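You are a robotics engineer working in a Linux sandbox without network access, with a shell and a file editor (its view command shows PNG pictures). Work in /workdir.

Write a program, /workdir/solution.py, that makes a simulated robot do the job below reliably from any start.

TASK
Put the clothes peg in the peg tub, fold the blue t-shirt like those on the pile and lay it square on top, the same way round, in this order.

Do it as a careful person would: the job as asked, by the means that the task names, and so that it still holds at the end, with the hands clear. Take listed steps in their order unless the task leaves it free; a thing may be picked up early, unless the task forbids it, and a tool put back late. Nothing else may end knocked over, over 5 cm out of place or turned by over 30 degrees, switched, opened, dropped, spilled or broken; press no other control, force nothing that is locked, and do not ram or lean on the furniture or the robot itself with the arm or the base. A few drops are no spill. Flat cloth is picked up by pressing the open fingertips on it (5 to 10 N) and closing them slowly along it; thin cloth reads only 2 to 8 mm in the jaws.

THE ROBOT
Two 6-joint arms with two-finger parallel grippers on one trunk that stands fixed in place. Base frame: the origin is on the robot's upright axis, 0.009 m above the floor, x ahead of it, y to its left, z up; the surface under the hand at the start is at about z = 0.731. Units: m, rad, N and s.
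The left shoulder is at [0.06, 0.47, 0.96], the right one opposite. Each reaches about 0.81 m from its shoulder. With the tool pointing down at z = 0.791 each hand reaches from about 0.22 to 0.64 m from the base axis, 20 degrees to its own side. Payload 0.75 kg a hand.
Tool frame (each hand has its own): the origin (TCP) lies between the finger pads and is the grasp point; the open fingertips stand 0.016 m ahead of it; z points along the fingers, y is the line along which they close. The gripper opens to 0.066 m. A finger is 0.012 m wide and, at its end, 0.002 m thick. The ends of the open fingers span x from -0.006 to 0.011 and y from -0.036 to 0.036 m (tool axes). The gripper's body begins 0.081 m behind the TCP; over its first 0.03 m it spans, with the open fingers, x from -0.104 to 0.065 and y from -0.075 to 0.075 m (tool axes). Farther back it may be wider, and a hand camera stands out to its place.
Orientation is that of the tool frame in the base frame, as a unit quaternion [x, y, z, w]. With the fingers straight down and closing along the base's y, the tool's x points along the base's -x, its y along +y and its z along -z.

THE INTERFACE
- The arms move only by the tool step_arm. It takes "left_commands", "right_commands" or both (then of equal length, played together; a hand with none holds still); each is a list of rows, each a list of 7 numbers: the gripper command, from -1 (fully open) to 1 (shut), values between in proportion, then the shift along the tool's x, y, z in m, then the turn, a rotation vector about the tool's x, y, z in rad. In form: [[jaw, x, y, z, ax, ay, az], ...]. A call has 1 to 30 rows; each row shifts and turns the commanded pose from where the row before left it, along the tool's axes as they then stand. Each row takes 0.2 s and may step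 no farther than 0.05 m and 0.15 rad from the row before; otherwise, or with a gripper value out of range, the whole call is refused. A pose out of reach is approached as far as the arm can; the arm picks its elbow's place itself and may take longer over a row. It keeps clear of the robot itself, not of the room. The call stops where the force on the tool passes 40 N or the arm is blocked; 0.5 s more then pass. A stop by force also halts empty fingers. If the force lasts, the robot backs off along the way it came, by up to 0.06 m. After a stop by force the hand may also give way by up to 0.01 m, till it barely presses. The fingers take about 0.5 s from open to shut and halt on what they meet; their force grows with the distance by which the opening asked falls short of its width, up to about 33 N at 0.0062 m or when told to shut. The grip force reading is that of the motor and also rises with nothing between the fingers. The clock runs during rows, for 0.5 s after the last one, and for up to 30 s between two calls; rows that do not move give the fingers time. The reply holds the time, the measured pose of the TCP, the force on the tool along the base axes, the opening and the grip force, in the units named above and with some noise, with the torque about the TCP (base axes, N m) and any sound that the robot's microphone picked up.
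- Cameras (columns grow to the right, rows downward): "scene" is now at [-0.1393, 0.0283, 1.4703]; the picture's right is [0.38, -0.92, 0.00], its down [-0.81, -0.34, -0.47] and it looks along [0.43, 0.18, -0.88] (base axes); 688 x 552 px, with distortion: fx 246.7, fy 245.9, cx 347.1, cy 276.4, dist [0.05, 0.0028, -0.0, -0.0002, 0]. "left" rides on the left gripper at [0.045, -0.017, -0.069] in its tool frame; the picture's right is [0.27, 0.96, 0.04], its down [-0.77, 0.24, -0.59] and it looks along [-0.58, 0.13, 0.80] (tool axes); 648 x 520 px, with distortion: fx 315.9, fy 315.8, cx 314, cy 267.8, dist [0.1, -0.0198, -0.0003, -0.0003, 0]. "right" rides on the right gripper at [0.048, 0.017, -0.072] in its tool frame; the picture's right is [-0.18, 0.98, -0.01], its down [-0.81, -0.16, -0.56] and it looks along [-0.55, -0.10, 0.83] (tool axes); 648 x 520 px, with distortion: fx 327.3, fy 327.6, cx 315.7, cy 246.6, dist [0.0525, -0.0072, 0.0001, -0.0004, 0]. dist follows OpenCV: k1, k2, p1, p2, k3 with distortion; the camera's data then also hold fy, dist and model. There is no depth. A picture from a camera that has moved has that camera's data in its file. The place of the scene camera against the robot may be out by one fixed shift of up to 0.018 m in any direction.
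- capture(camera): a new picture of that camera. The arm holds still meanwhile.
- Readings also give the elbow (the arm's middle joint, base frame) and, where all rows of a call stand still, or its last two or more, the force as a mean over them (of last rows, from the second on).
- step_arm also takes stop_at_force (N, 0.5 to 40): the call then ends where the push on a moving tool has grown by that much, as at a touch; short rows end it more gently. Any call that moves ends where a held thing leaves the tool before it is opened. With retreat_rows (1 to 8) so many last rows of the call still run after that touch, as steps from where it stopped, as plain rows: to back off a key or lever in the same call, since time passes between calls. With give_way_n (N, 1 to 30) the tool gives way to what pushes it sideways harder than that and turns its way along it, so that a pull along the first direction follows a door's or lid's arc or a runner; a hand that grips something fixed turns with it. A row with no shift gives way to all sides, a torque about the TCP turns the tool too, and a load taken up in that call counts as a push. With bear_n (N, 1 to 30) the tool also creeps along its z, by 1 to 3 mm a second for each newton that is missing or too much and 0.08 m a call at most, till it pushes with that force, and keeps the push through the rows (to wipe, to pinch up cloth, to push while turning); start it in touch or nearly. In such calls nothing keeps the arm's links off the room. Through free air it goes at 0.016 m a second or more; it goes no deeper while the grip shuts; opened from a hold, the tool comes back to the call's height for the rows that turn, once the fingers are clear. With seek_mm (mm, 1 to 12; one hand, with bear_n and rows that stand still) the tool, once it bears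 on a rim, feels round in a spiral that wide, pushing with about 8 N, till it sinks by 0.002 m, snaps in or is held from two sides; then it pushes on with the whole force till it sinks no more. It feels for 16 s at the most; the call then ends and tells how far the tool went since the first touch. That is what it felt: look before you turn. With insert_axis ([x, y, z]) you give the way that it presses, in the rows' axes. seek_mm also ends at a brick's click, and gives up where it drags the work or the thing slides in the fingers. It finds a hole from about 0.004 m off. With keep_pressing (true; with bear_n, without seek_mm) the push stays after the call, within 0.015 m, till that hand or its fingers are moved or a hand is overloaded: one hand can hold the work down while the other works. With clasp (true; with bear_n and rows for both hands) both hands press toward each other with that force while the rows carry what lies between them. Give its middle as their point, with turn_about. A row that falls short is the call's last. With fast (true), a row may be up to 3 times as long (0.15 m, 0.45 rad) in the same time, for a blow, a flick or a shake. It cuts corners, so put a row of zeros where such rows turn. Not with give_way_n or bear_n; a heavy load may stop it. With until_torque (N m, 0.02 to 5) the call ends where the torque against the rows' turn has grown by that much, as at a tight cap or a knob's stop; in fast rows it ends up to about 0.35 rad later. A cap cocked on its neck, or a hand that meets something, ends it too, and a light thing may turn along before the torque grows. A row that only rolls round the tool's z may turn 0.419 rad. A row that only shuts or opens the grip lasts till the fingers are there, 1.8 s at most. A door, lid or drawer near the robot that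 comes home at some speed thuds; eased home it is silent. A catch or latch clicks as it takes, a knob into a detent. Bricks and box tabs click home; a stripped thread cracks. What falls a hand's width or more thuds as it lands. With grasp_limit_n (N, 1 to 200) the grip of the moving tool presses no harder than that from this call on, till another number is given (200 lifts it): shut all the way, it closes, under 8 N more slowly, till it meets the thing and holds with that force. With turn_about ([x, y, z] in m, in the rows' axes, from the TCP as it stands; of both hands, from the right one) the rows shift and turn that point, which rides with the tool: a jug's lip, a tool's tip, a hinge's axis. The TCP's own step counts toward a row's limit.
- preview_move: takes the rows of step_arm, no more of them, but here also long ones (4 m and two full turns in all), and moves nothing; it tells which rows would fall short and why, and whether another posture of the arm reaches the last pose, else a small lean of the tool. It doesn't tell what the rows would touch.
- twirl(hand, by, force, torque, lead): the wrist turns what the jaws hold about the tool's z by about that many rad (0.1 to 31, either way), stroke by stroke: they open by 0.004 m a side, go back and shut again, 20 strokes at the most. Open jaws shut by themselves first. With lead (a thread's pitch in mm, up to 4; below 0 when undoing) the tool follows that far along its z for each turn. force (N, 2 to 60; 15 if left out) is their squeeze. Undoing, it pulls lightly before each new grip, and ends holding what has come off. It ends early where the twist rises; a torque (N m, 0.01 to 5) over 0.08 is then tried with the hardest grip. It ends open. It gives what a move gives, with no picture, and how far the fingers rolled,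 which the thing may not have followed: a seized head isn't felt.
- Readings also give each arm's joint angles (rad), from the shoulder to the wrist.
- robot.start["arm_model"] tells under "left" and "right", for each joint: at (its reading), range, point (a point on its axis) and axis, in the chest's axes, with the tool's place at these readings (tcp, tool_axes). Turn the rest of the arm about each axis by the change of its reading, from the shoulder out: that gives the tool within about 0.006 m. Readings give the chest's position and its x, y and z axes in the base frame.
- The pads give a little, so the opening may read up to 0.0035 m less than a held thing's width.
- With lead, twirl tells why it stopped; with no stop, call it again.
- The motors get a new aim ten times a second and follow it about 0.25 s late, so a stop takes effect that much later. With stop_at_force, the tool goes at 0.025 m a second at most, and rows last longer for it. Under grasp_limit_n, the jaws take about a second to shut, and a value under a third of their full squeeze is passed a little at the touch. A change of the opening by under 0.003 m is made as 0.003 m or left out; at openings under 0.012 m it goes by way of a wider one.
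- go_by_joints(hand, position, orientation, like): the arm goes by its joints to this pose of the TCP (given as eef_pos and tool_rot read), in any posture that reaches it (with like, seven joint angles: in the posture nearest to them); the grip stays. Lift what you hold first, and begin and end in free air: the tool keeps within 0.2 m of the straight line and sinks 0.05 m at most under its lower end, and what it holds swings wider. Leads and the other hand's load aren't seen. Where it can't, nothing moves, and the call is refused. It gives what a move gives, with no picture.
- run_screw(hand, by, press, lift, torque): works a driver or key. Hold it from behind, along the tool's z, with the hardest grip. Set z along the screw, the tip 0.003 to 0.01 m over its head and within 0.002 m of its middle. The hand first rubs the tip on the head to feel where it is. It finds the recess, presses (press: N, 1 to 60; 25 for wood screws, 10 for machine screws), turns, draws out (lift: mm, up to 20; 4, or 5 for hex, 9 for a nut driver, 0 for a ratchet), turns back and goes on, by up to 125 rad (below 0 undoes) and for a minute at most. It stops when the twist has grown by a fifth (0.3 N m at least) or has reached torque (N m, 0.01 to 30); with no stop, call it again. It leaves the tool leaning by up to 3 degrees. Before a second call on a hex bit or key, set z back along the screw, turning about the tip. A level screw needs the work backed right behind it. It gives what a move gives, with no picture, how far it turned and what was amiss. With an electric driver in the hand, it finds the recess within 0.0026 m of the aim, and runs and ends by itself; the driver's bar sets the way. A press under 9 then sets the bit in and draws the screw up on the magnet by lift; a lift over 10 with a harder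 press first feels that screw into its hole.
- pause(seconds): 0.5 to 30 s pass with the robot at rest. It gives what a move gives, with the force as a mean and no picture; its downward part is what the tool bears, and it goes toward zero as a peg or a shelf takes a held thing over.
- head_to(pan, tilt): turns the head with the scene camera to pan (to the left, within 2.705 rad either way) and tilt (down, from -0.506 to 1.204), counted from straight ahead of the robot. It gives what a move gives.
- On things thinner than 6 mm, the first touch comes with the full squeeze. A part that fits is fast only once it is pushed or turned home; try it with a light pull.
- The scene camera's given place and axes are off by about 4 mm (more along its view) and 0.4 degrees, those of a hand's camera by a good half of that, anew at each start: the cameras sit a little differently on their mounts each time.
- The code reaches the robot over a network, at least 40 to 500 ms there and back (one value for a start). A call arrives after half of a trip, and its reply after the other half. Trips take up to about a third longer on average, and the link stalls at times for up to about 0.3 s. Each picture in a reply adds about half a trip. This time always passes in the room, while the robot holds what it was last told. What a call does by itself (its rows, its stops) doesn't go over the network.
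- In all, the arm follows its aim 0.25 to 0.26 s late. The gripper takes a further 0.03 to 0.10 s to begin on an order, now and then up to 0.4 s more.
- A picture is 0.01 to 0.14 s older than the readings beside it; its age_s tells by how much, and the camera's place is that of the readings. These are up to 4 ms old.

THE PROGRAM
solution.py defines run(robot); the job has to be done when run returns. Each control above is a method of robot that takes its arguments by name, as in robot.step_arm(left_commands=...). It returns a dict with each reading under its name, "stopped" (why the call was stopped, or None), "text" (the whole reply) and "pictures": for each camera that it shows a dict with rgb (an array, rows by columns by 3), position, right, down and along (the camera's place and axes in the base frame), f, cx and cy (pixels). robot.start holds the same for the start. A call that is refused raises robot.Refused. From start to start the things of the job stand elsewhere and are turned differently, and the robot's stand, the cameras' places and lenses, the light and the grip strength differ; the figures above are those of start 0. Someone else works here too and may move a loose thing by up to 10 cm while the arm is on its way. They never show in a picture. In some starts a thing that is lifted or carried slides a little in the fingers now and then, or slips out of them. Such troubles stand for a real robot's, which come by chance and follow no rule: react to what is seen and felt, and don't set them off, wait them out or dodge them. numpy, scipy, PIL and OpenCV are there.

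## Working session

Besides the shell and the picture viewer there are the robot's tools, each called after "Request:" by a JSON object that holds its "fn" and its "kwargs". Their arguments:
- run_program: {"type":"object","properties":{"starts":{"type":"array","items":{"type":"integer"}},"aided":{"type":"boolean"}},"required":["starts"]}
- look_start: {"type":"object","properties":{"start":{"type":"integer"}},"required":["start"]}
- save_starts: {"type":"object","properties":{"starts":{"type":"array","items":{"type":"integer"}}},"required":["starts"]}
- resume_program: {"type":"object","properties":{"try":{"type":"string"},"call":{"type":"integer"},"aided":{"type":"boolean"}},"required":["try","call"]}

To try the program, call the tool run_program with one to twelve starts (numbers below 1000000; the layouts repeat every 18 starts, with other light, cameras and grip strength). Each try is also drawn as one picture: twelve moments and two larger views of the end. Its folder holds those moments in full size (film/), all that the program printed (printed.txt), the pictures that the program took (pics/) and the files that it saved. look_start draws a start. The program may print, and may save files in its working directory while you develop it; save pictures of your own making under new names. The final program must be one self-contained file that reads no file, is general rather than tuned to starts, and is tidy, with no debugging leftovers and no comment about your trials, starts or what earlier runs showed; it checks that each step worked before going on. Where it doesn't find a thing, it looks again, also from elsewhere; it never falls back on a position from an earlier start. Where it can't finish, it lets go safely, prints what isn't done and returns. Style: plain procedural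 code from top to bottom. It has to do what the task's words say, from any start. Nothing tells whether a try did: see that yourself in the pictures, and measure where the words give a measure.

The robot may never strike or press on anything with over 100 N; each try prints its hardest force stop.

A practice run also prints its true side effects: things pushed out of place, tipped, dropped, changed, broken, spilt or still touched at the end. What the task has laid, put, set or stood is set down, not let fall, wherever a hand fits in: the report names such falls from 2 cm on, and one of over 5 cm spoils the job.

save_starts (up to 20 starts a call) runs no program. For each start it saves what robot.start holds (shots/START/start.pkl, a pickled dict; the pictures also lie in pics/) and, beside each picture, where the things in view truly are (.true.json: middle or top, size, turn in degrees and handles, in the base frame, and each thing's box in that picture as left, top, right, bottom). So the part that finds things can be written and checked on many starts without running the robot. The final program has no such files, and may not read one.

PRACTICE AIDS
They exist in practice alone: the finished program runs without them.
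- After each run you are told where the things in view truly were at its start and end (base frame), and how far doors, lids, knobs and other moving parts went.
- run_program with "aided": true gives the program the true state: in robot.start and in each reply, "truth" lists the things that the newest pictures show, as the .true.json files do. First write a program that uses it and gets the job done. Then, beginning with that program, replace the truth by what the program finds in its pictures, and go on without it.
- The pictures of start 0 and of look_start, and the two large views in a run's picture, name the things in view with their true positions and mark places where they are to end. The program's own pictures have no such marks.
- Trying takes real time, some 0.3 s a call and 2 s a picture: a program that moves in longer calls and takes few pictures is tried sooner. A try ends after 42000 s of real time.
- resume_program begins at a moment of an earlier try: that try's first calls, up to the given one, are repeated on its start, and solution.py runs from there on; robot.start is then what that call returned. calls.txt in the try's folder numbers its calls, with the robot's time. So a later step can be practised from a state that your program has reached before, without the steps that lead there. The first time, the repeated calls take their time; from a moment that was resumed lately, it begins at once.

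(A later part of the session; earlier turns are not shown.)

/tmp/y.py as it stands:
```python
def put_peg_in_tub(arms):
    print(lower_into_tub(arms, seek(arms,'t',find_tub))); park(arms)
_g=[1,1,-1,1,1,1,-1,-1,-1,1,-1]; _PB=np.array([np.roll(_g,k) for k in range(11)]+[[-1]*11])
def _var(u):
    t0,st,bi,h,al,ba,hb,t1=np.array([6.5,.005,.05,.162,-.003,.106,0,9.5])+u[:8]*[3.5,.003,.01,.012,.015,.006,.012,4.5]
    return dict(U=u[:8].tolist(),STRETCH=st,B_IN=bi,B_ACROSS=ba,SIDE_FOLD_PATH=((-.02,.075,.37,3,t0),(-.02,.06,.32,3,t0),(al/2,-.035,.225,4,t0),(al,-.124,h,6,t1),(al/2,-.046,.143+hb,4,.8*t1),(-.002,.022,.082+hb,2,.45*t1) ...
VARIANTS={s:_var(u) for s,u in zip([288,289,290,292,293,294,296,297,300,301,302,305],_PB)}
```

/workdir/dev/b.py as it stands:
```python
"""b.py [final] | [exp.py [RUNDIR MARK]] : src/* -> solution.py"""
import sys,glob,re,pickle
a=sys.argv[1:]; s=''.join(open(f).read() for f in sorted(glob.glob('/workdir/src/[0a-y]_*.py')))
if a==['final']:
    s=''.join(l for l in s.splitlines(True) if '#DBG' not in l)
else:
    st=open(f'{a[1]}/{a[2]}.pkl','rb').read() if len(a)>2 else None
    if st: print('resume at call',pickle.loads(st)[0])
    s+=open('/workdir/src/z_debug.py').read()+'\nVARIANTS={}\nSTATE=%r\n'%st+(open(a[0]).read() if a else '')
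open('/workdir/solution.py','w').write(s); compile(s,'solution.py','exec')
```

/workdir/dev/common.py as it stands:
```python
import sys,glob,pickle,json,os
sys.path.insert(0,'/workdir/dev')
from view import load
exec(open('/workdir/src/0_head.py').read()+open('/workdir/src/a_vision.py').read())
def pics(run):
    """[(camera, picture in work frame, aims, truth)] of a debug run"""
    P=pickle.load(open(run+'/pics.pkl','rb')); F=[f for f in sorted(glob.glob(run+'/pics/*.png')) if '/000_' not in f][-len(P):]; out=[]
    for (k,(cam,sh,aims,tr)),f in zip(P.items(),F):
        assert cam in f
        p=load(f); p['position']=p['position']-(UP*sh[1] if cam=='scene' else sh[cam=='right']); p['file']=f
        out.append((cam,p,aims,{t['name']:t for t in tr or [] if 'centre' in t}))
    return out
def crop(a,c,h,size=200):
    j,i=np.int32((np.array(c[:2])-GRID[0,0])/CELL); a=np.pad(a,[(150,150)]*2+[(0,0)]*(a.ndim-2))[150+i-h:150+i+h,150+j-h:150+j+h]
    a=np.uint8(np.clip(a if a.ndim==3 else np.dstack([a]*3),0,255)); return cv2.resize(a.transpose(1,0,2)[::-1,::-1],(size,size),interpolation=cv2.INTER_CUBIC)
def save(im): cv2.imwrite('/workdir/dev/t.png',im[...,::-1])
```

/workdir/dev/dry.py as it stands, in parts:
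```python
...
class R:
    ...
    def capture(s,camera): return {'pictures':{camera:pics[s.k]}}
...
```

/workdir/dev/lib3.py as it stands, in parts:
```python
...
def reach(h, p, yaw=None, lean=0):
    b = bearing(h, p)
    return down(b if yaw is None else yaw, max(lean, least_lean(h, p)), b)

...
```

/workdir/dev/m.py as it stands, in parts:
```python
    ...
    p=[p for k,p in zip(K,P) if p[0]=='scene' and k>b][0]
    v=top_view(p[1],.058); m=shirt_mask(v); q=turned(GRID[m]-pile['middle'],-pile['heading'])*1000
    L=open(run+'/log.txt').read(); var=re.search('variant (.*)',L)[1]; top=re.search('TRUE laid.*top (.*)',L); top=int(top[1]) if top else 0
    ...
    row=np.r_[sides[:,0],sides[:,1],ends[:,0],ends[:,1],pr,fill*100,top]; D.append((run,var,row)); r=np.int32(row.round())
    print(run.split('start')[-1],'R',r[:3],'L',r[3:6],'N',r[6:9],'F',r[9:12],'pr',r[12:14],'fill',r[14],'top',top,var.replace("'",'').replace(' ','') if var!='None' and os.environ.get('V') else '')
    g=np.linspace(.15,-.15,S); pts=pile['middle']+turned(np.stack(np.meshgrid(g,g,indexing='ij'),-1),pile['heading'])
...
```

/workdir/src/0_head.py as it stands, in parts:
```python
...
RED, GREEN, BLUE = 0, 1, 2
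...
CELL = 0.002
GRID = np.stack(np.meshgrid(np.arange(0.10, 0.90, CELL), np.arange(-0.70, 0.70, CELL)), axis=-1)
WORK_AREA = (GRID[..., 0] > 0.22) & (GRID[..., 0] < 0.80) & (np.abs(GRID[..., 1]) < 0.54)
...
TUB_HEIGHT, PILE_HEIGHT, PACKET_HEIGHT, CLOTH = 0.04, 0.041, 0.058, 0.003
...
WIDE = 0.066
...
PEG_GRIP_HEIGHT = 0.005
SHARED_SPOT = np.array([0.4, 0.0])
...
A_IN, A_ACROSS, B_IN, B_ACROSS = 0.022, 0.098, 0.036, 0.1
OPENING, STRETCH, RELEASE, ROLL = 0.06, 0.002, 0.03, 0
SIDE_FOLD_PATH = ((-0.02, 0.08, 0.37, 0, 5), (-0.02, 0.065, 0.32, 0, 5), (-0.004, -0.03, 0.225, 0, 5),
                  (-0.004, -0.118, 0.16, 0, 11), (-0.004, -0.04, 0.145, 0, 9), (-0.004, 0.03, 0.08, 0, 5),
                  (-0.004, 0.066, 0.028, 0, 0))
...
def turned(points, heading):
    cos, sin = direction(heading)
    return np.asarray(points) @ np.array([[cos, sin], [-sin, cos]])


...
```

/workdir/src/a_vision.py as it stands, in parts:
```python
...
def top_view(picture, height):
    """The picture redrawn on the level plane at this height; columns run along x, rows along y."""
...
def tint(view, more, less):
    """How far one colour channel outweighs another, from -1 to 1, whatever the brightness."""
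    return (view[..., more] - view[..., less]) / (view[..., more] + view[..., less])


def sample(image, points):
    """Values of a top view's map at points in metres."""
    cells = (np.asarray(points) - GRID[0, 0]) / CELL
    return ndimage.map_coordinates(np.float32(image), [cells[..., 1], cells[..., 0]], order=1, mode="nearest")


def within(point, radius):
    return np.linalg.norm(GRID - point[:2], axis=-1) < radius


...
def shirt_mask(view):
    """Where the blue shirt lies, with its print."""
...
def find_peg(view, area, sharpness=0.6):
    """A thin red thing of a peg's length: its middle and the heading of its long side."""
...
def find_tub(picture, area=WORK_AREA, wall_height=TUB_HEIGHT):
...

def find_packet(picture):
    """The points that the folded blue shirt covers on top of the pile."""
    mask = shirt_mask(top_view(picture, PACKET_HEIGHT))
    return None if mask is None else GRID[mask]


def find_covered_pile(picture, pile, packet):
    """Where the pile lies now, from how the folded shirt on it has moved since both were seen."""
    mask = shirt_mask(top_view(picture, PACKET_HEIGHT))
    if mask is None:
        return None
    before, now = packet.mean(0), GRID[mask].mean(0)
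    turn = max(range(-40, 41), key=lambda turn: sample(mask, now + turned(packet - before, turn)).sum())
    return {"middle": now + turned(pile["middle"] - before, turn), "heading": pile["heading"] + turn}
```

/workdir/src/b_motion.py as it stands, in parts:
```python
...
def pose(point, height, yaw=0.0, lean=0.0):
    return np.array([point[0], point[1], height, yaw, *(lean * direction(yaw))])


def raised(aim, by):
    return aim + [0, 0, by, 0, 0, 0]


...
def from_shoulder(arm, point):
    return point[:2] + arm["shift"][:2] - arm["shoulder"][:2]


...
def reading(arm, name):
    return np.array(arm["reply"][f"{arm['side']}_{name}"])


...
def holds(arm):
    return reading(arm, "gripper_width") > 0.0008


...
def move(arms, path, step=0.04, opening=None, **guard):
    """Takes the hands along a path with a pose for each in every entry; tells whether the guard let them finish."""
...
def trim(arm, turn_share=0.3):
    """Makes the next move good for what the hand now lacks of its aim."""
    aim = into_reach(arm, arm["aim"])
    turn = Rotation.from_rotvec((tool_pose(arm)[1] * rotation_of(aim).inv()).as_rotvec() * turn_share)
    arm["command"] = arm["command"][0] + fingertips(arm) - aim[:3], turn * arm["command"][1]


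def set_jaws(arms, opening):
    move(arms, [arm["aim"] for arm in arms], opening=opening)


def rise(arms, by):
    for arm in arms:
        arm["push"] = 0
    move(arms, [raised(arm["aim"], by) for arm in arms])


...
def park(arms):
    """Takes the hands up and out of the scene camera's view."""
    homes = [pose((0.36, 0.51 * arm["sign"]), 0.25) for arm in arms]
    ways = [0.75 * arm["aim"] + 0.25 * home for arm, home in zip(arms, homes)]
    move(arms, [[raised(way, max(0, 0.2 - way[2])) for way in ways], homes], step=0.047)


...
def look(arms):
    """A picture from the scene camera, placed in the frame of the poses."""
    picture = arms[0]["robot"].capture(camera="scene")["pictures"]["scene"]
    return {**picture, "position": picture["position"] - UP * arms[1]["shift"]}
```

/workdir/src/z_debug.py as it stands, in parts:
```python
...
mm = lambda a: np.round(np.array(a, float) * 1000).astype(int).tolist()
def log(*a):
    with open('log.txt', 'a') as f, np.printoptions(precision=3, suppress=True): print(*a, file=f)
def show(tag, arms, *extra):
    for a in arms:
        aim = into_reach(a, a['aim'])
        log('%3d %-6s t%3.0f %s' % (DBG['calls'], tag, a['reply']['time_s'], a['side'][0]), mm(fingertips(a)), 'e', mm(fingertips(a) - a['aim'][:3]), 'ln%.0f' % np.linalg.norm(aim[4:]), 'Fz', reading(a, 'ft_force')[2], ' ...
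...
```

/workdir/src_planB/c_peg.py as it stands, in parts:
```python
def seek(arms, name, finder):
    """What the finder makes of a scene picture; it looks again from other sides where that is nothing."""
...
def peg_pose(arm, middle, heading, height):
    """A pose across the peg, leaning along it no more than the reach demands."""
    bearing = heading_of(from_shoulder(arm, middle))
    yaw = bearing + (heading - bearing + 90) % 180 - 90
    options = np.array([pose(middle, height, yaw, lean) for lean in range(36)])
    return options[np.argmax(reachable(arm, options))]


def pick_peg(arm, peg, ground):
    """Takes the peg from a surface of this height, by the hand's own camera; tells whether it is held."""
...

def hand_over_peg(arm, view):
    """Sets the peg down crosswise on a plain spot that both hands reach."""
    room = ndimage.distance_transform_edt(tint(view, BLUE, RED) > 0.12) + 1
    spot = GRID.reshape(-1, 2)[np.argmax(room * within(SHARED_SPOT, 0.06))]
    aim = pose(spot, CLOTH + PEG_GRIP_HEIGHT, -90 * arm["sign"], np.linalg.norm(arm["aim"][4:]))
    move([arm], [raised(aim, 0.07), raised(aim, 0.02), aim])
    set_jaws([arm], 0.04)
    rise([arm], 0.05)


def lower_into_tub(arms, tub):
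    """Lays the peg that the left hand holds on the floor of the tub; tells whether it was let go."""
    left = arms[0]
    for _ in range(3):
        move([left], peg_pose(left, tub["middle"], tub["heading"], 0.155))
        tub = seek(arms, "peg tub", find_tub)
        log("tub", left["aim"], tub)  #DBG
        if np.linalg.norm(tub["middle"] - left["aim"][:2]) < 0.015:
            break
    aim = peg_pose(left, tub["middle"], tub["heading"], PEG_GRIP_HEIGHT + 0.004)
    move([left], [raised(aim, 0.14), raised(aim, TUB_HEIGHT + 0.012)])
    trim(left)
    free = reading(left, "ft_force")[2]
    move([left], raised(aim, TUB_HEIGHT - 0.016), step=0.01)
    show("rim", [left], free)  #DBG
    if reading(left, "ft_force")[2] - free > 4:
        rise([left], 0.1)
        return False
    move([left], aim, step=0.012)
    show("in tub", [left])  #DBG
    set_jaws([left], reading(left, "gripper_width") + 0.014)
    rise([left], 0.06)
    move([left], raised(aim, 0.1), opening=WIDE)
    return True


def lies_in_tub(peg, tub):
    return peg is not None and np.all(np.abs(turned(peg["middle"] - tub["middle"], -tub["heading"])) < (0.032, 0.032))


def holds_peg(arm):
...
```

```bash
cd /workdir && python3 - <<'E'
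import re
p='/workdir/src/c_peg.py'; s=open(p).read()
a=s.index('def hand_over_peg')
s=s[:a]+'''def hand_over_peg(arm, view):
    """Sets the peg down crosswise on a plain spot that both hands reach."""
    room = ndimage.minimum_filter(ndimage.distance_transform_edt(tint(view, BLUE, RED) > 0.12), size=(37, 1)) * CELL
    merit = np.minimum(room, 0.025) - 0.3 * np.linalg.norm(GRID - SHARED_SPOT, axis=-1)
    spot = GRID.reshape(-1, 2)[np.argmax(merit)]
    aim = pose(spot, CLOTH + PEG_GRIP_HEIGHT, -90 * arm["sign"], np.linalg.norm(arm["aim"][4:]))
    move([arm], [raised(aim, 0.07), raised(aim, 0.02), aim])
    set_jaws([arm], 0.04)
    rise([arm], 0.05)


def fetch_peg(arms):
    """Gets the peg into the left hand, by way of the right one where it lies too far off."""
    left, right = arms
    for _ in range(7):
        outside = WORK_AREA & ~within(seek(arms, "peg tub", find_tub)["middle"], 0.05)
        peg = seek(arms, "clothes peg", lambda picture: find_peg(top_view(picture, 0.012), outside, 0.38))
        view = top_view(look(arms), CLOTH)
        cloth = shirt_mask(view)
        arm = left if np.linalg.norm(from_shoulder(left, peg["middle"])) < 0.66 else right
        if pick_peg(arm, peg, 0 if cloth is None else CLOTH * sample(cloth, [peg["middle"]])[0]):
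            if arm is left:
                rise([left], 0.07)
                return
            hand_over_peg(right, view)
        park([arm])
    raise RuntimeError("the peg could not be picked up")


def lower_into_tub(arms, tub, offset):
    """Lays the peg that the left hand holds on the floor of the tub, which that hand sees shifted by this offset."""
    left = arms[0]
    for _ in range(6):
        aim = peg_pose(left, tub["middle"] + offset, tub["heading"], PEG_GRIP_HEIGHT + 0.004)
        move([left], raised(aim, 0.145))
        tub = seek(arms, "peg tub", find_tub)
        log("tub", left["aim"], tub["middle"], offset)  #DBG
        if not holds(left):
            return
        if np.linalg.norm(tub["middle"] + offset - aim[:2]) > 0.006:
            continue
        move([left], raised(aim, TUB_HEIGHT + 0.012))
        trim(left)
        free = reading(left, "ft_force")[2]
        move([left], raised(aim, TUB_HEIGHT - 0.016), step=0.01)
        show("rim", [left], free)  #DBG
        if reading(left, "ft_force")[2] - free < 4:
            move([left], aim, step=0.012)
            show("in tub", [left])  #DBG
            set_jaws([left], reading(left, "gripper_width") + 0.014)
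            rise([left], 0.06)
            return
        rise([left], 0.1)
    raise RuntimeError("the peg could not be lowered into the tub")


def look_into_tub(arms, tub):
    """The tub, how far from there the left hand's camera sees it, and whether the peg lies in it."""
    left = arms[0]
    hover = peg_pose(left, tub["middle"], tub["heading"], 0.12)
    move([left], [raised(hover, 0.04), hover], opening=WIDE)
    picture = capture(left)
    rise([left], 0.04)
    park([left])
    tub = seek(arms, "peg tub", find_tub)
    close_up = find_tub(picture, within(hover, 0.06), 0)
    if close_up is None or np.linalg.norm(close_up["middle"] - tub["middle"]) > 0.025:
        close_up = tub
    peg = find_peg(top_view(picture, 0.015), within(hover, 0.06))
    log("inside", peg and mm(peg["middle"] - close_up["middle"]), mm(close_up["middle"] - tub["middle"]))  #DBG
    inside = peg is not None and np.abs(turned(peg["middle"] - close_up["middle"], -tub["heading"])).max() < 0.032
    return tub, close_up["middle"] - tub["middle"], inside


def put_peg_in_tub(arms):
    tub, offset, inside = look_into_tub(arms, seek(arms, "peg tub", find_tub))
    for _ in range(4):
        fetch_peg(arms)
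        lower_into_tub(arms, tub, offset)
        tub, offset, inside = look_into_tub(arms, {"middle": arms[0]["aim"][:2], "heading": arms[0]["aim"][3]})
        if inside:
            return
    raise RuntimeError("the peg could not be put in the tub")

'''
s=s.replace('''        outside = WORK_AREA & ~within(seek(arms, "peg tub", find_tub)["middle"], 0.05)
        peg = seek(arms, "clothes peg", lambda picture: find_peg(top_view(picture, 0.012), outside, 0.38))
''','''        peg = seek(arms, "clothes peg", lambda picture: find_peg(top_view(picture, 0.012), area, 0.38))
''').replace("def fetch_peg(arms):","def fetch_peg(arms, area):").replace("        fetch_peg(arms)\n",'        fetch_peg(arms, WORK_AREA & ~within(tub["middle"], 0.05))\n')
open(p,'w').write(s)
p='/workdir/src/a_vision.py'; s=open(p).read()
s=s[:s.index('def find_packet')]+'''
def find_packet(picture):
    """Where the folded blue shirt lies on top of the pile."""
    mask = shirt_mask(top_view(picture, PACKET_HEIGHT))
    if mask is None:
        return None
    return cv2.fillConvexPoly(np.uint8(mask), cv2.convexHull(cv2.findNonZero(np.uint8(mask))), 1) > 0


def find_covered_pile(picture, pile, packet):
    """Where the pile lies now, from how the folded shirt on it has moved since both were seen."""
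    moved = find_packet(picture)
    if moved is None:
        return None
    before, now = GRID[packet].mean(0), GRID[moved].mean(0)
    turn = max(range(-40, 41), key=lambda angle: sample(moved, now + turned(GRID[packet] - before, angle)).sum())
    return {"middle": now + turned(pile["middle"] - before, turn), "heading": pile["heading"] + turn}

'''
open(p,'w').write(s)
p='/workdir/dev/m.py'; s=open(p).read()
s=s.replace("m=shirt_mask(v);","m=shirt_mask(v); m=ndimage.binary_fill_holes(m|ndimage.binary_dilation(find_packet(p[1])&(tint(v,RED,GREEN)>.12),iterations=2)&find_packet(p[1]));").replace("""var.replace("'",'').replace(' ','') if var!='None' and os.environ.get('V') else '')""","""'neck',(re.search('TRUE laid.*neck (.*?\\])',L) or '  ')[1],''.join('0+-'[u] for u in ast.literal_eval(re.search(r"'U': (.*?\\])",var)[1])) if "'U'" in var else '')""")
open(p,'w').write(s)
E
cat > /tmp/x.py <<'E'
_g=[1,1,-1,1,1,1,-1,-1,-1,1,-1]; _PB=np.array([np.roll(_g,k) for k in range(11)]+[[-1]*11])
def _var(u):
    t0,st,bi,h,al,ac,hb,t1,s0=np.array([5,.0065,.044,.177,.008,-.121,.01,11.5,-.024])+u[:9]*[3,.0035,.008,.009,.007,.007,.01,4.5,.009]
    return dict(U=u[:9].tolist(),STRETCH=st,B_IN=bi,SIDE_FOLD_PATH=((s0,.075,.37,3,t0),(s0,.06,.32,3,t0),(al/2-.003,-.035,.225,4,t0),(al,ac,h,6,t1),(al/2-.003,-.046,.143+hb,4,.8*t1),(-.007,.022,.082+hb,2,.45*t1),(-.007,.059,.028,2,0)))
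VARIANTS={s:_var(u) for s,u in zip([306,307,309,310,311,312,313,316,317,321,322,323],-_PB)}
E
cat > /tmp/e.py <<'E'
def put_peg_in_tub(arms):
    t=look_into_tub(arms, seek(arms,'t',find_tub)); print(t); hand_over_peg(arms[1], top_view(look(arms), CLOTH)); print(arms[1]['aim']); park(arms); lower_into_tub(arms,*t[:2]); park(arms)
E
cat /tmp/e.py /tmp/x.py > /tmp/y.py; python3 dev/b.py /tmp/y.py; python3 dev/dry.py runs/019_start121 | grep -v -E 'drawn|PILE' | tail -8 | cut -c1-200; python3 dev/b.py /tmp/x.py
python3 - <<'E'
exec(open('/workdir/dev/common.py').read())
bad=0
for run in sorted(glob.glob('runs/02[67]*')):
    p=[p for p in pics(run) if p[0]=='scene'][2]; t=find_tub(p[1]); g=find_peg(top_view(p[1],.012),WORK_AREA,.38); T=p[3]
    view=top_view(p[1],.003); room = ndimage.minimum_filter(ndimage.distance_transform_edt(tint(view, BLUE, RED) > 0.12), size=(37, 1)) * CELL
    merit = np.minimum(room, 0.025) - 0.3 * np.linalg.norm(GRID - SHARED_SPOT, axis=-1)
    print('%.2f'%t['match'],int(1000*np.linalg.norm(g['middle']-T['clothes peg']['centre'][:2])),np.int32(GRID.reshape(-1,2)[np.argmax(merit)]*100),end='; ')
E
```

```text
cal right 0.74 [0.368 0.068] [0.368 0.068]
cal left 0.74 [0.368 0.068] [0.368 0.068]
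inside None [-8, -4]
tub [0.44  0.368 0.154 8.    0.    0.   ] [0.448 0.372] [-0.008 -0.004]
mark peg 37 t 44.50000000000001 wall 2
FAILED the pile could not be slid to its place
end wall 12

0.92 22 [40  0]; 0.92 21 [42 -2]; 0.86 32 [43 -1]; 0.89 14 [40  0]; 0.89 12 [45  0]; 0.89 18 [42 -2]; 0.92 13 [45  0]; 0.90 27 [44  0]; 0.87 23 [43  0]; 0.92 9 [42 -5]; 0.90 23 [40  0]; 0.93 21 [40  0]; 0.89 18 [42 -3]; 0.90 22 [44  0]; 0.82 14 [45  0]; 0.90 5 [34 -1]; 0.90 31 [43  0]; 0.94 9 [43 -1]; 0.94 11 [41 -2]; 0.93 15 [42 -2]; 0.91 21 [44  0]; 0.86 11 [46  0]; 
```

```bash
cd /workdir && python3 dev/b.py /tmp/x.py && tail -3 solution.py | cut -c1-160
```

```text
    t0,st,bi,h,al,ac,hb,t1,s0=np.array([5,.0065,.044,.177,.008,-.121,.01,11.5,-.024])+u[:9]*[3,.0035,.008,.009,.007,.007,.01,4.5,.009]
    return dict(U=u[:9].tolist(),STRETCH=st,B_IN=bi,SIDE_FOLD_PATH=((s0,.075,.37,3,t0),(s0,.06,.32,3,t0),(al/2-.003,-.035,.225,4,t0),(al,ac,h,6,t1),(al/2-.003,-
VARIANTS={s:_var(u) for s,u in zip([306,307,309,310,311,312,313,316,317,321,322,323],-_PB)}
```

Request:
{"fn": "run_program", "kwargs": {"starts": [306,307,309,310,311,312,313,316,317,321,322,323], "aided": true}}

```text
start 306: the program ran to its end; ended at 283 s after 150 calls; force stops 0; side effects: none; picture: runs/028_start306/film.png
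truly, at the start (base frame, m): clothes peg middle [0.473, -0.148, 0.739], turned -20.0 degrees; peg tub top [0.525, 0.372, 0.735], turned -113.0 degrees; blue t-shirt middle [0.422, 0.097, 0.734], its own corners (two of the hem, then the upper outer ends) [[0.66, -0.057, 0.733], [0.641, 0.274, 0.733], [0.289, 0.337, 0.733], [0.39, -0.059, 0.757]], the middle of its top edge [0.221, 0.079, 0.733], 100% lying open; oil bottle middle [0.29, 0.473, 0.787], turned -74.0 degrees; peg tub middle [0.525, 0.372, 0.752], turned -113.0 degrees; vinegar bottle middle [0.403, 0.491, 0.787], turned -99.0 degrees; folded yellow t-shirt middle [0.413, -0.313, 0.762], turned -79.0 degrees; folded white t-shirt middle [0.412, -0.306, 0.741], turned -82.0 degrees; shaker cap middle [0.227, 0.518, 0.741], turned -61.0 degrees
truly, at the end (base frame, m): clothes peg middle [0.524, 0.375, 0.744], turned 161.0 degrees; peg tub top [0.525, 0.372, 0.735], turned -113.0 degrees; blue t-shirt middle [0.408, -0.295, 0.788], its own corners (two of the hem, then the upper outer ends) [[0.483, -0.245, 0.774], [0.492, -0.319, 0.778], [0.461, -0.256, 0.774], [0.423, -0.274, 0.778]], the middle of its top edge [0.525, -0.281, 0.774], 28% lying open; folded yellow t-shirt middle [0.426, -0.298, 0.762], turned -82.0 degrees; peg tub middle [0.525, 0.372, 0.752], turned -113.0 degrees; folded white t-shirt middle [0.426, -0.29, 0.741], turned -81.0 degrees; cruet leaflet middle [0.678, 0.754, 0.86], turned -85.0 degrees

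start 307: the program ran to its end; ended at 251 s after 141 calls; force stops 0; side effects: none; picture: runs/028_start307/film.png
truly, at the start (base frame, m): clothes peg middle [0.644, -0.111, 0.742], turned 12.0 degrees; peg tub top [0.457, 0.377, 0.737], turned -50.0 degrees; blue t-shirt middle [0.414, 0.082, 0.736], its own corners (two of the hem, then the upper outer ends) [[0.658, -0.051, 0.735], [0.618, 0.278, 0.735], [0.378, 0.163, 0.748], [0.321, -0.174, 0.735]], the middle of its top edge [0.213, 0.07, 0.735], 95% lying open; folded yellow t-shirt middle [0.395, -0.312, 0.764], turned -77.0 degrees; peg tub middle [0.457, 0.377, 0.752], turned -50.0 degrees; oil bottle middle [0.283, 0.422, 0.786], turned -77.0 degrees; folded white t-shirt middle [0.394, -0.304, 0.743], turned -79.0 degrees; vinegar bottle middle [0.372, 0.475, 0.786], turned -89.0 degrees; red cap middle [0.425, 0.536, 0.744], turned -118.0 degrees
truly, at the end (base frame, m): clothes peg middle [0.45, 0.371, 0.745], turned -142.0 degrees; peg tub top [0.457, 0.377, 0.737], turned -50.0 degrees; blue t-shirt middle [0.379, -0.299, 0.788], its own corners (two of the hem, then the upper outer ends) [[0.454, -0.242, 0.776], [0.445, -0.29, 0.776], [0.389, -0.258, 0.775], [0.377, -0.303, 0.781]], the middle of its top edge [0.5, -0.289, 0.776], 29% lying open; vinegar bottle middle [0.372, 0.475, 0.786], turned -89.0 degrees; cruet stand middle [0.3, 0.626, 0.804], turned -84.0 degrees; peg tub middle [0.457, 0.377, 0.752], turned -50.0 degrees; green cap middle [0.441, 0.643, 0.744], turned -104.0 degrees; folded yellow t-shirt middle [0.401, -0.296, 0.764], turned -75.0 degrees; cruet leaflet middle [0.646, 0.759, 0.856], turned -84.0 degrees

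start 309: the program ran to its end; ended at 273 s after 147 calls; force stops 0; side effects: none; picture: runs/028_start309/film.png
truly, at the start (base frame, m): clothes peg middle [0.485, -0.141, 0.743], turned -14.0 degrees; peg tub top [0.563, 0.371, 0.739], turned -56.0 degrees; blue t-shirt middle [0.428, 0.075, 0.739], its own corners (two of the hem, then the upper outer ends) [[0.664, -0.081, 0.737], [0.643, 0.25, 0.737], [0.29, 0.312, 0.737], [0.368, -0.065, 0.763]], the middle of its top edge [0.224, 0.053, 0.737], 94% lying open; vinegar bottle middle [0.426, 0.437, 0.786], turned -137.0 degrees; oil bottle middle [0.339, 0.437, 0.786], turned -117.0 degrees; peg tub middle [0.563, 0.371, 0.755], turned -56.0 degrees; shaker cap middle [0.233, 0.454, 0.744], turned -75.0 degrees; folded yellow t-shirt middle [0.405, -0.332, 0.766], turned -72.0 degrees; folded white t-shirt middle [0.403, -0.323, 0.745], turned -75.0 degrees; shaker cap middle [0.237, 0.524, 0.744], turned -95.0 degrees; red cap middle [0.471, 0.603, 0.745], turned -105.0 degrees; cruet stand middle [0.351, 0.621, 0.803], turned -66.0 degrees; pepper shaker middle [0.238, 0.615, 0.761], turned -68.0 degrees; green cap middle [0.458, 0.693, 0.745], turned -96.0 degrees; salt shaker middle [0.19, 0.654, 0.761], turned -112.0 degrees
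truly, at the end (base frame, m): clothes peg middle [0.564, 0.38, 0.747], turned -146.0 degrees; peg tub top [0.564, 0.371, 0.739], turned -57.0 degrees; blue t-shirt middle [0.406, -0.342, 0.791], its own corners (two of the hem, then the upper outer ends) [[0.474, -0.288, 0.78], [0.493, -0.338, 0.78], [0.436, -0.299, 0.778], [0.457, -0.363, 0.796]], the middle of its top edge [0.516, -0.295, 0.778], 29% lying open; vinegar bottle middle [0.426, 0.437, 0.786], turned -137.0 degrees; cruet stand middle [0.351, 0.621, 0.803], turned -66.0 degrees; red cap middle [0.471, 0.603, 0.745], turned -105.0 degrees; folded yellow t-shirt middle [0.409, -0.337, 0.766], turned -74.0 degrees; folded white t-shirt middle [0.411, -0.332, 0.745], turned -75.0 degrees; green cap middle [0.458, 0.693, 0.745], turned -96.0 degrees; peg tub middle [0.564, 0.371, 0.755], turned -57.0 degrees; cruet leaflet middle [0.699, 0.727, 0.872], turned -87.0 degrees

start 310: the program ran to its end; ended at 314 s after 155 calls; force stops 0; side effects: none; picture: runs/028_start310/film.png
truly, at the start (base frame, m): clothes peg middle [0.592, -0.2, 0.746], turned -7.0 degrees; peg tub top [0.566, 0.3, 0.742], turned -87.0 degrees; blue t-shirt middle [0.417, 0.041, 0.741], its own corners (two of the hem, then the upper outer ends) [[0.644, -0.13, 0.74], [0.652, 0.202, 0.741], [0.308, 0.265, 0.746], [0.295, -0.207, 0.741]], the middle of its top edge [0.215, 0.048, 0.74], 100% lying open; vinegar bottle middle [0.375, 0.447, 0.788], turned -32.0 degrees; shaker cap middle [0.25, 0.414, 0.747], turned -47.0 degrees; peg tub middle [0.566, 0.3, 0.758], turned -87.0 degrees; oil bottle middle [0.304, 0.463, 0.788], turned -53.0 degrees; folded yellow t-shirt middle [0.379, -0.334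, 0.77], turned -100.0 degrees; folded white t-shirt middle [0.378, -0.336, 0.748], turned -103.0 degrees; shaker cap middle [0.231, 0.499, 0.747], turned -134.0 degrees; red cap middle [0.542, 0.523, 0.748], turned -49.0 degrees; pepper shaker middle [0.238, 0.577, 0.763], turned -132.0 degrees; cruet stand middle [0.415, 0.597, 0.804], turned -127.0 degrees; green cap middle [0.523, 0.578, 0.748], turned -40.0 degrees
truly, at the end (base frame, m): clothes peg middle [0.568, 0.299, 0.75], turned -179.0 degrees; peg tub top [0.566, 0.3, 0.742], turned -87.0 degrees; blue t-shirt middle [0.367, -0.313, 0.798], its own corners (two of the hem, then the upper outer ends) [[0.469, -0.287, 0.781], [0.444, -0.301, 0.781], [0.359, -0.272, 0.781], [0.371, -0.325, 0.795]], the middle of its top edge [0.474, -0.346, 0.782], 25% lying open; folded yellow t-shirt middle [0.401, -0.318, 0.77], turned -96.0 degrees; red cap middle [0.542, 0.523, 0.748], turned -49.0 degrees; peg tub middle [0.566, 0.3, 0.758], turned -87.0 degrees; cruet leaflet middle [0.743, 0.674, 0.872], turned -91.0 degrees

start 311: the program ran to its end; ended at 328 s after 156 calls; force stops 0; side effects: none; picture: runs/028_start311/film.png
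truly, at the start (base frame, m): clothes peg middle [0.441, -0.191, 0.742], turned -42.0 degrees; peg tub top [0.654, 0.258, 0.737], turned -93.0 degrees; blue t-shirt middle [0.434, 0.04, 0.737], its own corners (two of the hem, then the upper outer ends) [[0.646, -0.152, 0.735], [0.675, 0.18, 0.736], [0.337, 0.294, 0.736], [0.269, -0.148, 0.735]], the middle of its top edge [0.285, 0.085, 0.745], 95% lying open; vinegar bottle middle [0.472, 0.387, 0.786], turned -61.0 degrees; oil bottle middle [0.375, 0.422, 0.786], turned -102.0 degrees; folded yellow t-shirt middle [0.377, -0.36, 0.765], turned -99.0 degrees; folded white t-shirt middle [0.375, -0.361, 0.744], turned -101.0 degrees; shaker cap middle [0.262, 0.411, 0.743], turned -105.0 degrees; peg tub middle [0.654, 0.258, 0.752], turned -93.0 degrees; shaker cap middle [0.267, 0.51, 0.743], turned -81.0 degrees; red cap middle [0.557, 0.5, 0.744], turned -35.0 degrees
truly, at the end (base frame, m): clothes peg middle [0.665, 0.272, 0.746], turned 177.0 degrees; peg tub top [0.655, 0.261, 0.737], turned -94.0 degrees; blue t-shirt middle [0.387, -0.39, 0.788], its own corners (two of the hem, then the upper outer ends) [[0.478, -0.334, 0.778], [0.45, -0.423, 0.779], [0.418, -0.362, 0.776], [0.414, -0.385, 0.78]], the middle of its top edge [0.511, -0.398, 0.777], 32% lying open

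start 312: the program ran to its end; ended at 266 s after 158 calls; force stops 0; side effects: none; picture: runs/028_start312/film.png
truly, at the start (base frame, m): clothes peg middle [0.554, -0.206, 0.743], turned 8.0 degrees; peg tub top [0.588, 0.268, 0.738], turned -111.0 degrees; blue t-shirt middle [0.446, 0.021, 0.736], its own corners (two of the hem, then the upper outer ends) [[0.664, -0.163, 0.736], [0.689, 0.169, 0.736], [0.35, 0.281, 0.737], [0.312, -0.222, 0.737]], the middle of its top edge [0.243, 0.036, 0.736], 100% lying open; folded yellow t-shirt middle [0.366, -0.365, 0.765], turned -94.0 degrees; folded white t-shirt middle [0.365, -0.362, 0.744], turned -97.0 degrees; oil bottle middle [0.403, 0.398, 0.788], turned -90.0 degrees; shaker cap middle [0.282, 0.401, 0.744], turned -75.0 degrees; vinegar bottle middle [0.507, 0.378, 0.788], turned -96.0 degrees; peg tub middle [0.588, 0.268, 0.754], turned -111.0 degrees
truly, at the end (base frame, m): clothes peg middle [0.612, 0.285, 0.747], turned 168.0 degrees; peg tub top [0.604, 0.28, 0.738], turned -110.0 degrees; blue t-shirt middle [0.396, -0.386, 0.788], its own corners (two of the hem, then the upper outer ends) [[0.478, -0.353, 0.777], [0.479, -0.413, 0.779], [0.439, -0.35, 0.776], [0.414, -0.41, 0.786]], the middle of its top edge [0.514, -0.383, 0.777], 30% lying open; peg tub middle [0.604, 0.28, 0.754], turned -110.0 degrees

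start 313: the program ran to its end; ended at 266 s after 147 calls; force stops 0; side effects: none; picture: runs/028_start313/film.png
truly, at the start (base frame, m): clothes peg middle [0.531, -0.106, 0.747], turned -3.0 degrees; peg tub top [0.492, 0.349, 0.743], turned -72.0 degrees; blue t-shirt middle [0.413, 0.095, 0.741], its own corners (two of the hem, then the upper outer ends) [[0.656, -0.054, 0.74], [0.632, 0.278, 0.741], [0.28, 0.339, 0.742], [0.317, -0.165, 0.742]], the middle of its top edge [0.211, 0.081, 0.74], 100% lying open; peg tub middle [0.492, 0.349, 0.758], turned -72.0 degrees; oil bottle middle [0.293, 0.474, 0.795], turned -75.0 degrees; vinegar bottle middle [0.393, 0.504, 0.795], turned -79.0 degrees; folded yellow t-shirt middle [0.49, -0.296, 0.77], turned -76.0 degrees; folded white t-shirt middle [0.489, -0.287, 0.749], turned -79.0 degrees; shaker cap middle [0.236, 0.525, 0.749], turned -75.0 degrees; red cap middle [0.494, 0.567, 0.75], turned -41.0 degrees; cruet stand middle [0.33, 0.63, 0.814], turned -76.0 degrees
truly, at the end (base frame, m): clothes peg middle [0.491, 0.353, 0.751], turned -165.0 degrees; peg tub top [0.492, 0.349, 0.743], turned -72.0 degrees; blue t-shirt middle [0.494, -0.308, 0.795], its own corners (two of the hem, then the upper outer ends) [[0.586, -0.252, 0.782], [0.576, -0.295, 0.781], [0.513, -0.273, 0.781], [0.517, -0.341, 0.795]], the middle of its top edge [0.606, -0.285, 0.784], 27% lying open; red cap middle [0.494, 0.567, 0.75], turned -41.0 degrees; peg tub middle [0.492, 0.349, 0.758], turned -72.0 degrees; folded yellow t-shirt middle [0.51, -0.297, 0.77], turned -79.0 degrees; folded white t-shirt middle [0.51, -0.291, 0.749], turned -80.0 degrees; cruet leaflet middle [0.676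, 0.756, 0.877], turned -86.0 degrees

start 316: the program ran to its end; ended at 350 s after 162 calls; force stops 0; side effects: none; picture: runs/028_start316/film.png
truly, at the start (base frame, m): clothes peg middle [0.481, -0.145, 0.749], turned -36.0 degrees; peg tub top [0.57, 0.334, 0.745], turned -81.0 degrees; blue t-shirt middle [0.435, 0.069, 0.744], its own corners (two of the hem, then the upper outer ends) [[0.66, -0.109, 0.743], [0.671, 0.224, 0.743], [0.327, 0.32, 0.743], [0.313, -0.063, 0.762]], the middle of its top edge [0.233, 0.069, 0.743], 100% lying open; peg tub middle [0.57, 0.334, 0.761], turned -81.0 degrees; oil bottle middle [0.34, 0.419, 0.797], turned -100.0 degrees; vinegar bottle middle [0.465, 0.495, 0.797], turned -93.0 degrees; shaker cap middle [0.254, 0.444, 0.751], turned -135.0 degrees; folded yellow t-shirt middle [0.45, -0.346, 0.772], turned -89.0 degrees; shaker cap middle [0.267, 0.551, 0.751], turned -95.0 degrees; folded white t-shirt middle [0.448, -0.342, 0.751], turned -92.0 degrees; red cap middle [0.541, 0.61, 0.752], turned -121.0 degrees; cruet stand middle [0.397, 0.637, 0.816], turned -97.0 degrees
truly, at the end (base frame, m): clothes peg middle [0.57, 0.335, 0.753], turned -168.0 degrees; peg tub top [0.57, 0.334, 0.745], turned -81.0 degrees; blue t-shirt middle [0.463, -0.34, 0.798], its own corners (two of the hem, then the upper outer ends) [[0.541, -0.284, 0.784], [0.546, -0.351, 0.784], [0.5, -0.297, 0.783], [0.493, -0.288, 0.788]], the middle of its top edge [0.584, -0.329, 0.784], 29% lying open; vinegar bottle middle [0.465, 0.495, 0.797], turned -93.0 degrees; folded yellow t-shirt middle [0.475, -0.339, 0.772], turned -88.0 degrees; folded white t-shirt middle [0.477, -0.335, 0.751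], turned -90.0 degrees; red cap middle [0.541, 0.61, 0.752], turned -121.0 degrees; green cap middle [0.541, 0.679, 0.752], turned -123.0 degrees; peg tub middle [0.57, 0.334, 0.761], turned -81.0 degrees

start 317: the program ran to its end; ended at 321 s after 143 calls; force stops 0; side effects: none; picture: runs/028_start317/film.png
truly, at the start (base frame, m): clothes peg middle [0.557, -0.247, 0.756], turned -19.0 degrees; peg tub top [0.514, 0.291, 0.752], turned -111.0 degrees; blue t-shirt middle [0.417, -0.033, 0.751], its own corners (two of the hem, then the upper outer ends) [[0.638, -0.214, 0.75], [0.568, -0.014, 0.775], [0.324, 0.23, 0.751], [0.287, -0.273, 0.75]], the middle of its top edge [0.218, -0.015, 0.75], 99% lying open; oil bottle middle [0.366, 0.344, 0.804], turned -129.0 degrees; peg tub middle [0.514, 0.291, 0.769], turned -111.0 degrees; vinegar bottle middle [0.442, 0.38, 0.804], turned -94.0 degrees; folded yellow t-shirt middle [0.383, -0.418, 0.779], turned -74.0 degrees; shaker cap middle [0.251, 0.384, 0.758], turned -48.0 degrees; folded white t-shirt middle [0.381, -0.414, 0.758], turned -76.0 degrees; red cap middle [0.514, 0.405, 0.759], turned -51.0 degrees
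truly, at the end (base frame, m): clothes peg middle [0.518, 0.293, 0.76], turned 166.0 degrees; peg tub top [0.515, 0.29, 0.752], turned -111.0 degrees; blue t-shirt middle [0.388, -0.426, 0.805], its own corners (two of the hem, then the upper outer ends) [[0.45, -0.394, 0.796], [0.471, -0.427, 0.793], [0.408, -0.387, 0.79], [0.41, -0.455, 0.807]], the middle of its top edge [0.498, -0.396, 0.791], 28% lying open; folded yellow t-shirt middle [0.398, -0.415, 0.779], turned -77.0 degrees; cruet stand middle [0.436, 0.523, 0.823], turned -106.0 degrees; vinegar bottle middle [0.442, 0.38, 0.804], turned -94.0 degrees; folded white t-shirt middle [0.399, -0.413, 0.758], turned -78.0 degrees; red cap middle [0.514, 0.405, 0.759], turned -51.0 degrees; peg tub middle [0.515, 0.29, 0.769], turned -111.0 degrees

start 321: the program ran to its end; ended at 266 s after 157 calls; force stops 0; side effects: none; picture: runs/028_start321/film.png
truly, at the start (base frame, m): clothes peg middle [0.478, -0.207, 0.741], turned -40.0 degrees; peg tub top [0.655, 0.264, 0.737], turned -119.0 degrees; blue t-shirt middle [0.417, 0.033, 0.737], its own corners (two of the hem, then the upper outer ends) [[0.633, -0.156, 0.735], [0.662, 0.176, 0.736], [0.323, 0.289, 0.735], [0.266, -0.108, 0.759]], the middle of its top edge [0.216, 0.044, 0.735], 100% lying open; oil bottle middle [0.345, 0.395, 0.789], turned -69.0 degrees; vinegar bottle middle [0.493, 0.453, 0.789], turned -141.0 degrees; shaker cap middle [0.245, 0.452, 0.743], turned -61.0 degrees; peg tub middle [0.655, 0.264, 0.753], turned -119.0 degrees; shaker cap middle [0.294, 0.525, 0.743], turned -95.0 degrees; folded yellow t-shirt middle [0.344, -0.365, 0.765], turned -91.0 degrees; folded white t-shirt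 middle [0.345, -0.361, 0.743], turned -94.0 degrees; pepper shaker middle [0.301, 0.588, 0.762], turned -95.0 degrees; cruet stand middle [0.414, 0.579, 0.808], turned -95.0 degrees
truly, at the end (base frame, m): clothes peg middle [0.653, 0.265, 0.745], turned 152.0 degrees; peg tub top [0.655, 0.264, 0.737], turned -119.0 degrees; blue t-shirt middle [0.348, -0.359, 0.791], its own corners (two of the hem, then the upper outer ends) [[0.431, -0.31, 0.777], [0.422, -0.357, 0.776], [0.369, -0.324, 0.776], [0.379, -0.354, 0.783]], the middle of its top edge [0.467, -0.356, 0.778], 28% lying open; folded yellow t-shirt middle [0.351, -0.367, 0.765], turned -90.0 degrees; folded white t-shirt middle [0.354, -0.362, 0.743], turned -91.0 degrees

start 322: the program ran to its end; ended at 296 s after 173 calls; force stops 0; side effects: none; picture: runs/028_start322/film.png
truly, at the start (base frame, m): clothes peg middle [0.557, -0.142, 0.741], turned 7.0 degrees; peg tub top [0.534, 0.378, 0.737], turned -54.0 degrees; blue t-shirt middle [0.433, 0.049, 0.735], its own corners (two of the hem, then the upper outer ends) [[0.668, -0.113, 0.735], [0.541, 0.128, 0.751], [0.319, 0.301, 0.735], [0.321, -0.203, 0.736]], the middle of its top edge [0.233, 0.049, 0.735], 100% lying open; oil bottle middle [0.33, 0.399, 0.785], turned -108.0 degrees; peg tub middle [0.534, 0.378, 0.754], turned -54.0 degrees; shaker cap middle [0.258, 0.444, 0.742], turned -117.0 degrees; vinegar bottle middle [0.465, 0.475, 0.785], turned -64.0 degrees; folded yellow t-shirt middle [0.451, -0.335, 0.764], turned -85.0 degrees; folded white t-shirt middle [0.451, -0.329, 0.743], turned -88.0 degrees
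truly, at the end (base frame, m): clothes peg middle [0.527, 0.374, 0.746], turned -146.0 degrees; peg tub top [0.533, 0.378, 0.737], turned -54.0 degrees; blue t-shirt middle [0.466, -0.323, 0.787], its own corners (two of the hem, then the upper outer ends) [[0.56, -0.288, 0.776], [0.556, -0.347, 0.779], [0.522, -0.288, 0.775], [0.469, -0.356, 0.787]], the middle of its top edge [0.58, -0.325, 0.776], 28% lying open; vinegar bottle middle [0.465, 0.475, 0.785], turned -64.0 degrees; cruet stand middle [0.379, 0.61, 0.803], turned -75.0 degrees; folded yellow t-shirt middle [0.479, -0.328, 0.764], turned -89.0 degrees; folded white t-shirt middle [0.478, -0.326, 0.743], turned -90.0 degrees; peg tub middle [0.533, 0.378, 0.754], turned -54.0 degrees; green cap middle [0.537, 0.672, 0.743], turned -84.0 degrees; cruet leaflet middle [0.745, 0.689, 0.862], turned -90.0 degrees

start 323: the program ran to its end; ended at 341 s after 162 calls; force stops 0; side effects: none; picture: runs/028_start323/film.png
truly, at the start (base frame, m): clothes peg middle [0.574, -0.192, 0.755], turned 0.0 degrees; peg tub top [0.531, 0.345, 0.751], turned -101.0 degrees; blue t-shirt middle [0.429, 0.012, 0.75], its own corners (two of the hem, then the upper outer ends) [[0.668, -0.144, 0.748], [0.533, 0.052, 0.758], [0.312, 0.266, 0.749], [0.324, -0.239, 0.749]], the middle of its top edge [0.23, 0.011, 0.748], 98% lying open; oil bottle middle [0.334, 0.398, 0.799], turned -66.0 degrees; vinegar bottle middle [0.422, 0.408, 0.799], turned -111.0 degrees; shaker cap middle [0.244, 0.394, 0.756], turned -78.0 degrees; folded yellow t-shirt middle [0.441, -0.367, 0.778], turned -84.0 degrees; peg tub middle [0.531, 0.345, 0.767], turned -101.0 degrees; folded white t-shirt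 middle [0.441, -0.362, 0.757], turned -87.0 degrees; shaker cap middle [0.228, 0.489, 0.756], turned -98.0 degrees
truly, at the end (base frame, m): clothes peg middle [0.542, 0.351, 0.759], turned 174.0 degrees; peg tub top [0.537, 0.345, 0.751], turned -101.0 degrees; blue t-shirt middle [0.446, -0.365, 0.803], its own corners (two of the hem, then the upper outer ends) [[0.535, -0.308, 0.79], [0.529, -0.371, 0.789], [0.472, -0.327, 0.789], [0.479, -0.34, 0.792]], the middle of its top edge [0.559, -0.353, 0.79], 28% lying open; folded yellow t-shirt middle [0.458, -0.36, 0.778], turned -86.0 degrees; folded white t-shirt middle [0.459, -0.355, 0.757], turned -88.0 degrees; red cap middle [0.541, 0.479, 0.757], turned -115.0 degrees; peg tub middle [0.537, 0.345, 0.767], turned -101.0 degrees; cruet leaflet middle [0.728, 0.663, 0.875], turned -89.0 degrees
```

```bash
cd /workdir && python3 dev/m.py 028; for d in runs/028*; do echo -n "${d##*start} "; grep -E 'inside|rim|in tub|FAILED|CRASH| ! ' $d/log.txt | sed -E 's/.*(rim|in tub).* e (\[.*\]) ln([0-9]+) Fz ([^ ]*).*/\1\2 ln\3 F\4/' | cut -c1-60| tr '\n' ';' | tr -d ' '; echo; done
```

```text
306 R [-82 -90 -98] L [100 100  98] N [-106 -118 -108] F [102 106 108] pr [-17   1] fill 90 top 51 neck [101, 5] --+---+++
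307 R [-86 -91 -99] L [115 111  95] N [-115 -113 -111] F [94 98 97] pr [-41   2] fill 91 top 62 neck [100, 80] +--+---++
309 R [-86 -92 -95] L [ 83  95 103] N [-100 -106 -107] F [115 107 110] pr [-28  -7] fill 91 top 41 neck [115, 10] -+--+---+
310 R [-83 -78 -81] L [91 96 87] N [-101 -104 -103] F [75 72 79] pr [-44  -9] fill 88 top 59 neck [79, -19] +-+--+---
311 R [-122 -114 -109] L [84 91 88] N [-107 -114 -107] F [122 108 126] pr [-35 -16] fill 87 top 48 neck [114, -7] ++-+--+--
312 R [-93 -98 -93] L [86 94 93] N [ -99 -107 -106] F [109 103  98] pr [-33 -12] fill 93 top 49 neck [112, 10] +++-+--+-
313 R [-92 -97 -97] L [86 91 91] N [-121 -111 -116] F [105  91 104] pr [-44 -17] fill 90 top 49 neck [96, -6] -+++-+--+
316 R [ -86 -100 -100] L [103 100  87] N [-109 -110 -105] F [119 123 126] pr [-35 -16] fill 90 top 56 neck [110, 5] --+++-+--
317 R [-99 -92 -99] L [91 92 85] N [-105 -110 -119] F [107  96 107] pr [-36  -9] fill 86 top 47 neck [101, -3] ---+++-+-
321 R [-88 -91 -83] L [ 99 102  94] N [ -88 -103 -105] F [141 137 122] pr [6 2] fill 87 top 51 neck [115, 11] +---+++-+
322 R [-68 -88 -98] L [ 96 103  98] N [-118 -113 -107] F [102  92 104] pr [-42  -2] fill 86 top 43 neck [101, 1] -+---+++-
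323 R [-92 -97 -98] L [97 99 84] N [-109 -113 -107] F [106  95 125] pr [-44 -13] fill 86 top 58 neck [101, 2] +++++++++
mean [ -90  -94  -96   94   98   92 -106 -110 -108  108  102  109  -33   -8
   89   51] 
sd   [12  8  7  9  6  6  9  4  5 15 16 14 14  7  2  6]
306 insideNone[0,0];rim[0,1,-1]ln0F-0.1;intub[1,1,3]ln0F7.5;inside[-1,2][-2,0];
307 insideNone[2,8];rim[1,2,0]ln0F0.0;intub[0,3,1]ln0F0.8;inside[-4,-3][4,10];
309 insideNone[4,2];rim[-3,2,-4]ln0F0.9;intub[-2,2,-3]ln0F2.6;inside[-3,7][6,4];
310 insideNone[8,0];rim[0,2,-1]ln0F0.2;intub[-2,2,-3]ln0F0.2;inside[-6,-7][12,6];
311 insideNone[12,10];rim[2,3,3]ln16F4.1;intub[3,1,9]ln16F9.8;inside[7,7][12,12];
312 insideNone[10,18];rim[0,3,0]ln0F2.8;intub[1,1,4]ln0F6.1;inside[10,5][10,18];
313 inside[34,-60][4,6];rim[1,2,-1]ln0F1.1;intub[-1,2,-1]ln0F0.9;inside[6,10][0,0];
316 insideNone[8,8];rim[0,2,0]ln0F0.2;intub[0,1,-1]ln0F2.3;inside[3,0][10,8];!drawninright[0.2580.290.290.0.0.];!drawninright[0.2580.290.290.0.0.];!drawninright[0.2580.290.2720.0.0.];
317 insideNone[2,4];rim[0,1,-1]ln0F1.1;intub[0,1,0]ln0F3.9;inside[4,4][2,4];
321 insideNone[2,2];rim[1,-2,3]ln10F0.5;intub[-1,0,-2]ln10F3.5;inside[-4,-7][14,2];
322 insideNone[-6,-2];rim[-1,1,-1]ln0F0.9;intub[1,0,3]ln0F4.4;inside[-5,-4][-6,-2];
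323 insideNone[-2,8];rim[0,-1,-2]ln0F0.7;intub[2,-2,1]ln0F3.0;inside[6,5][-4,8];/workdir/dev/m.py:16: SyntaxWarning: invalid escape sequence '\]'
  print(run.split('start')[-1],'R',r[:3],'L',r[3:6],'N',r[6:9],'F',r[9:12],'pr',r[12:14],'fill',r[14],'top',top,'neck',(re.search('TRUE laid.*neck (.*?\])',L) or '  ')[1],''.join('0+-'[u] for u in ast.literal_eval(re.search(r"'U': (.*?\])",var)[1])) if "'U'" in var else '')
```

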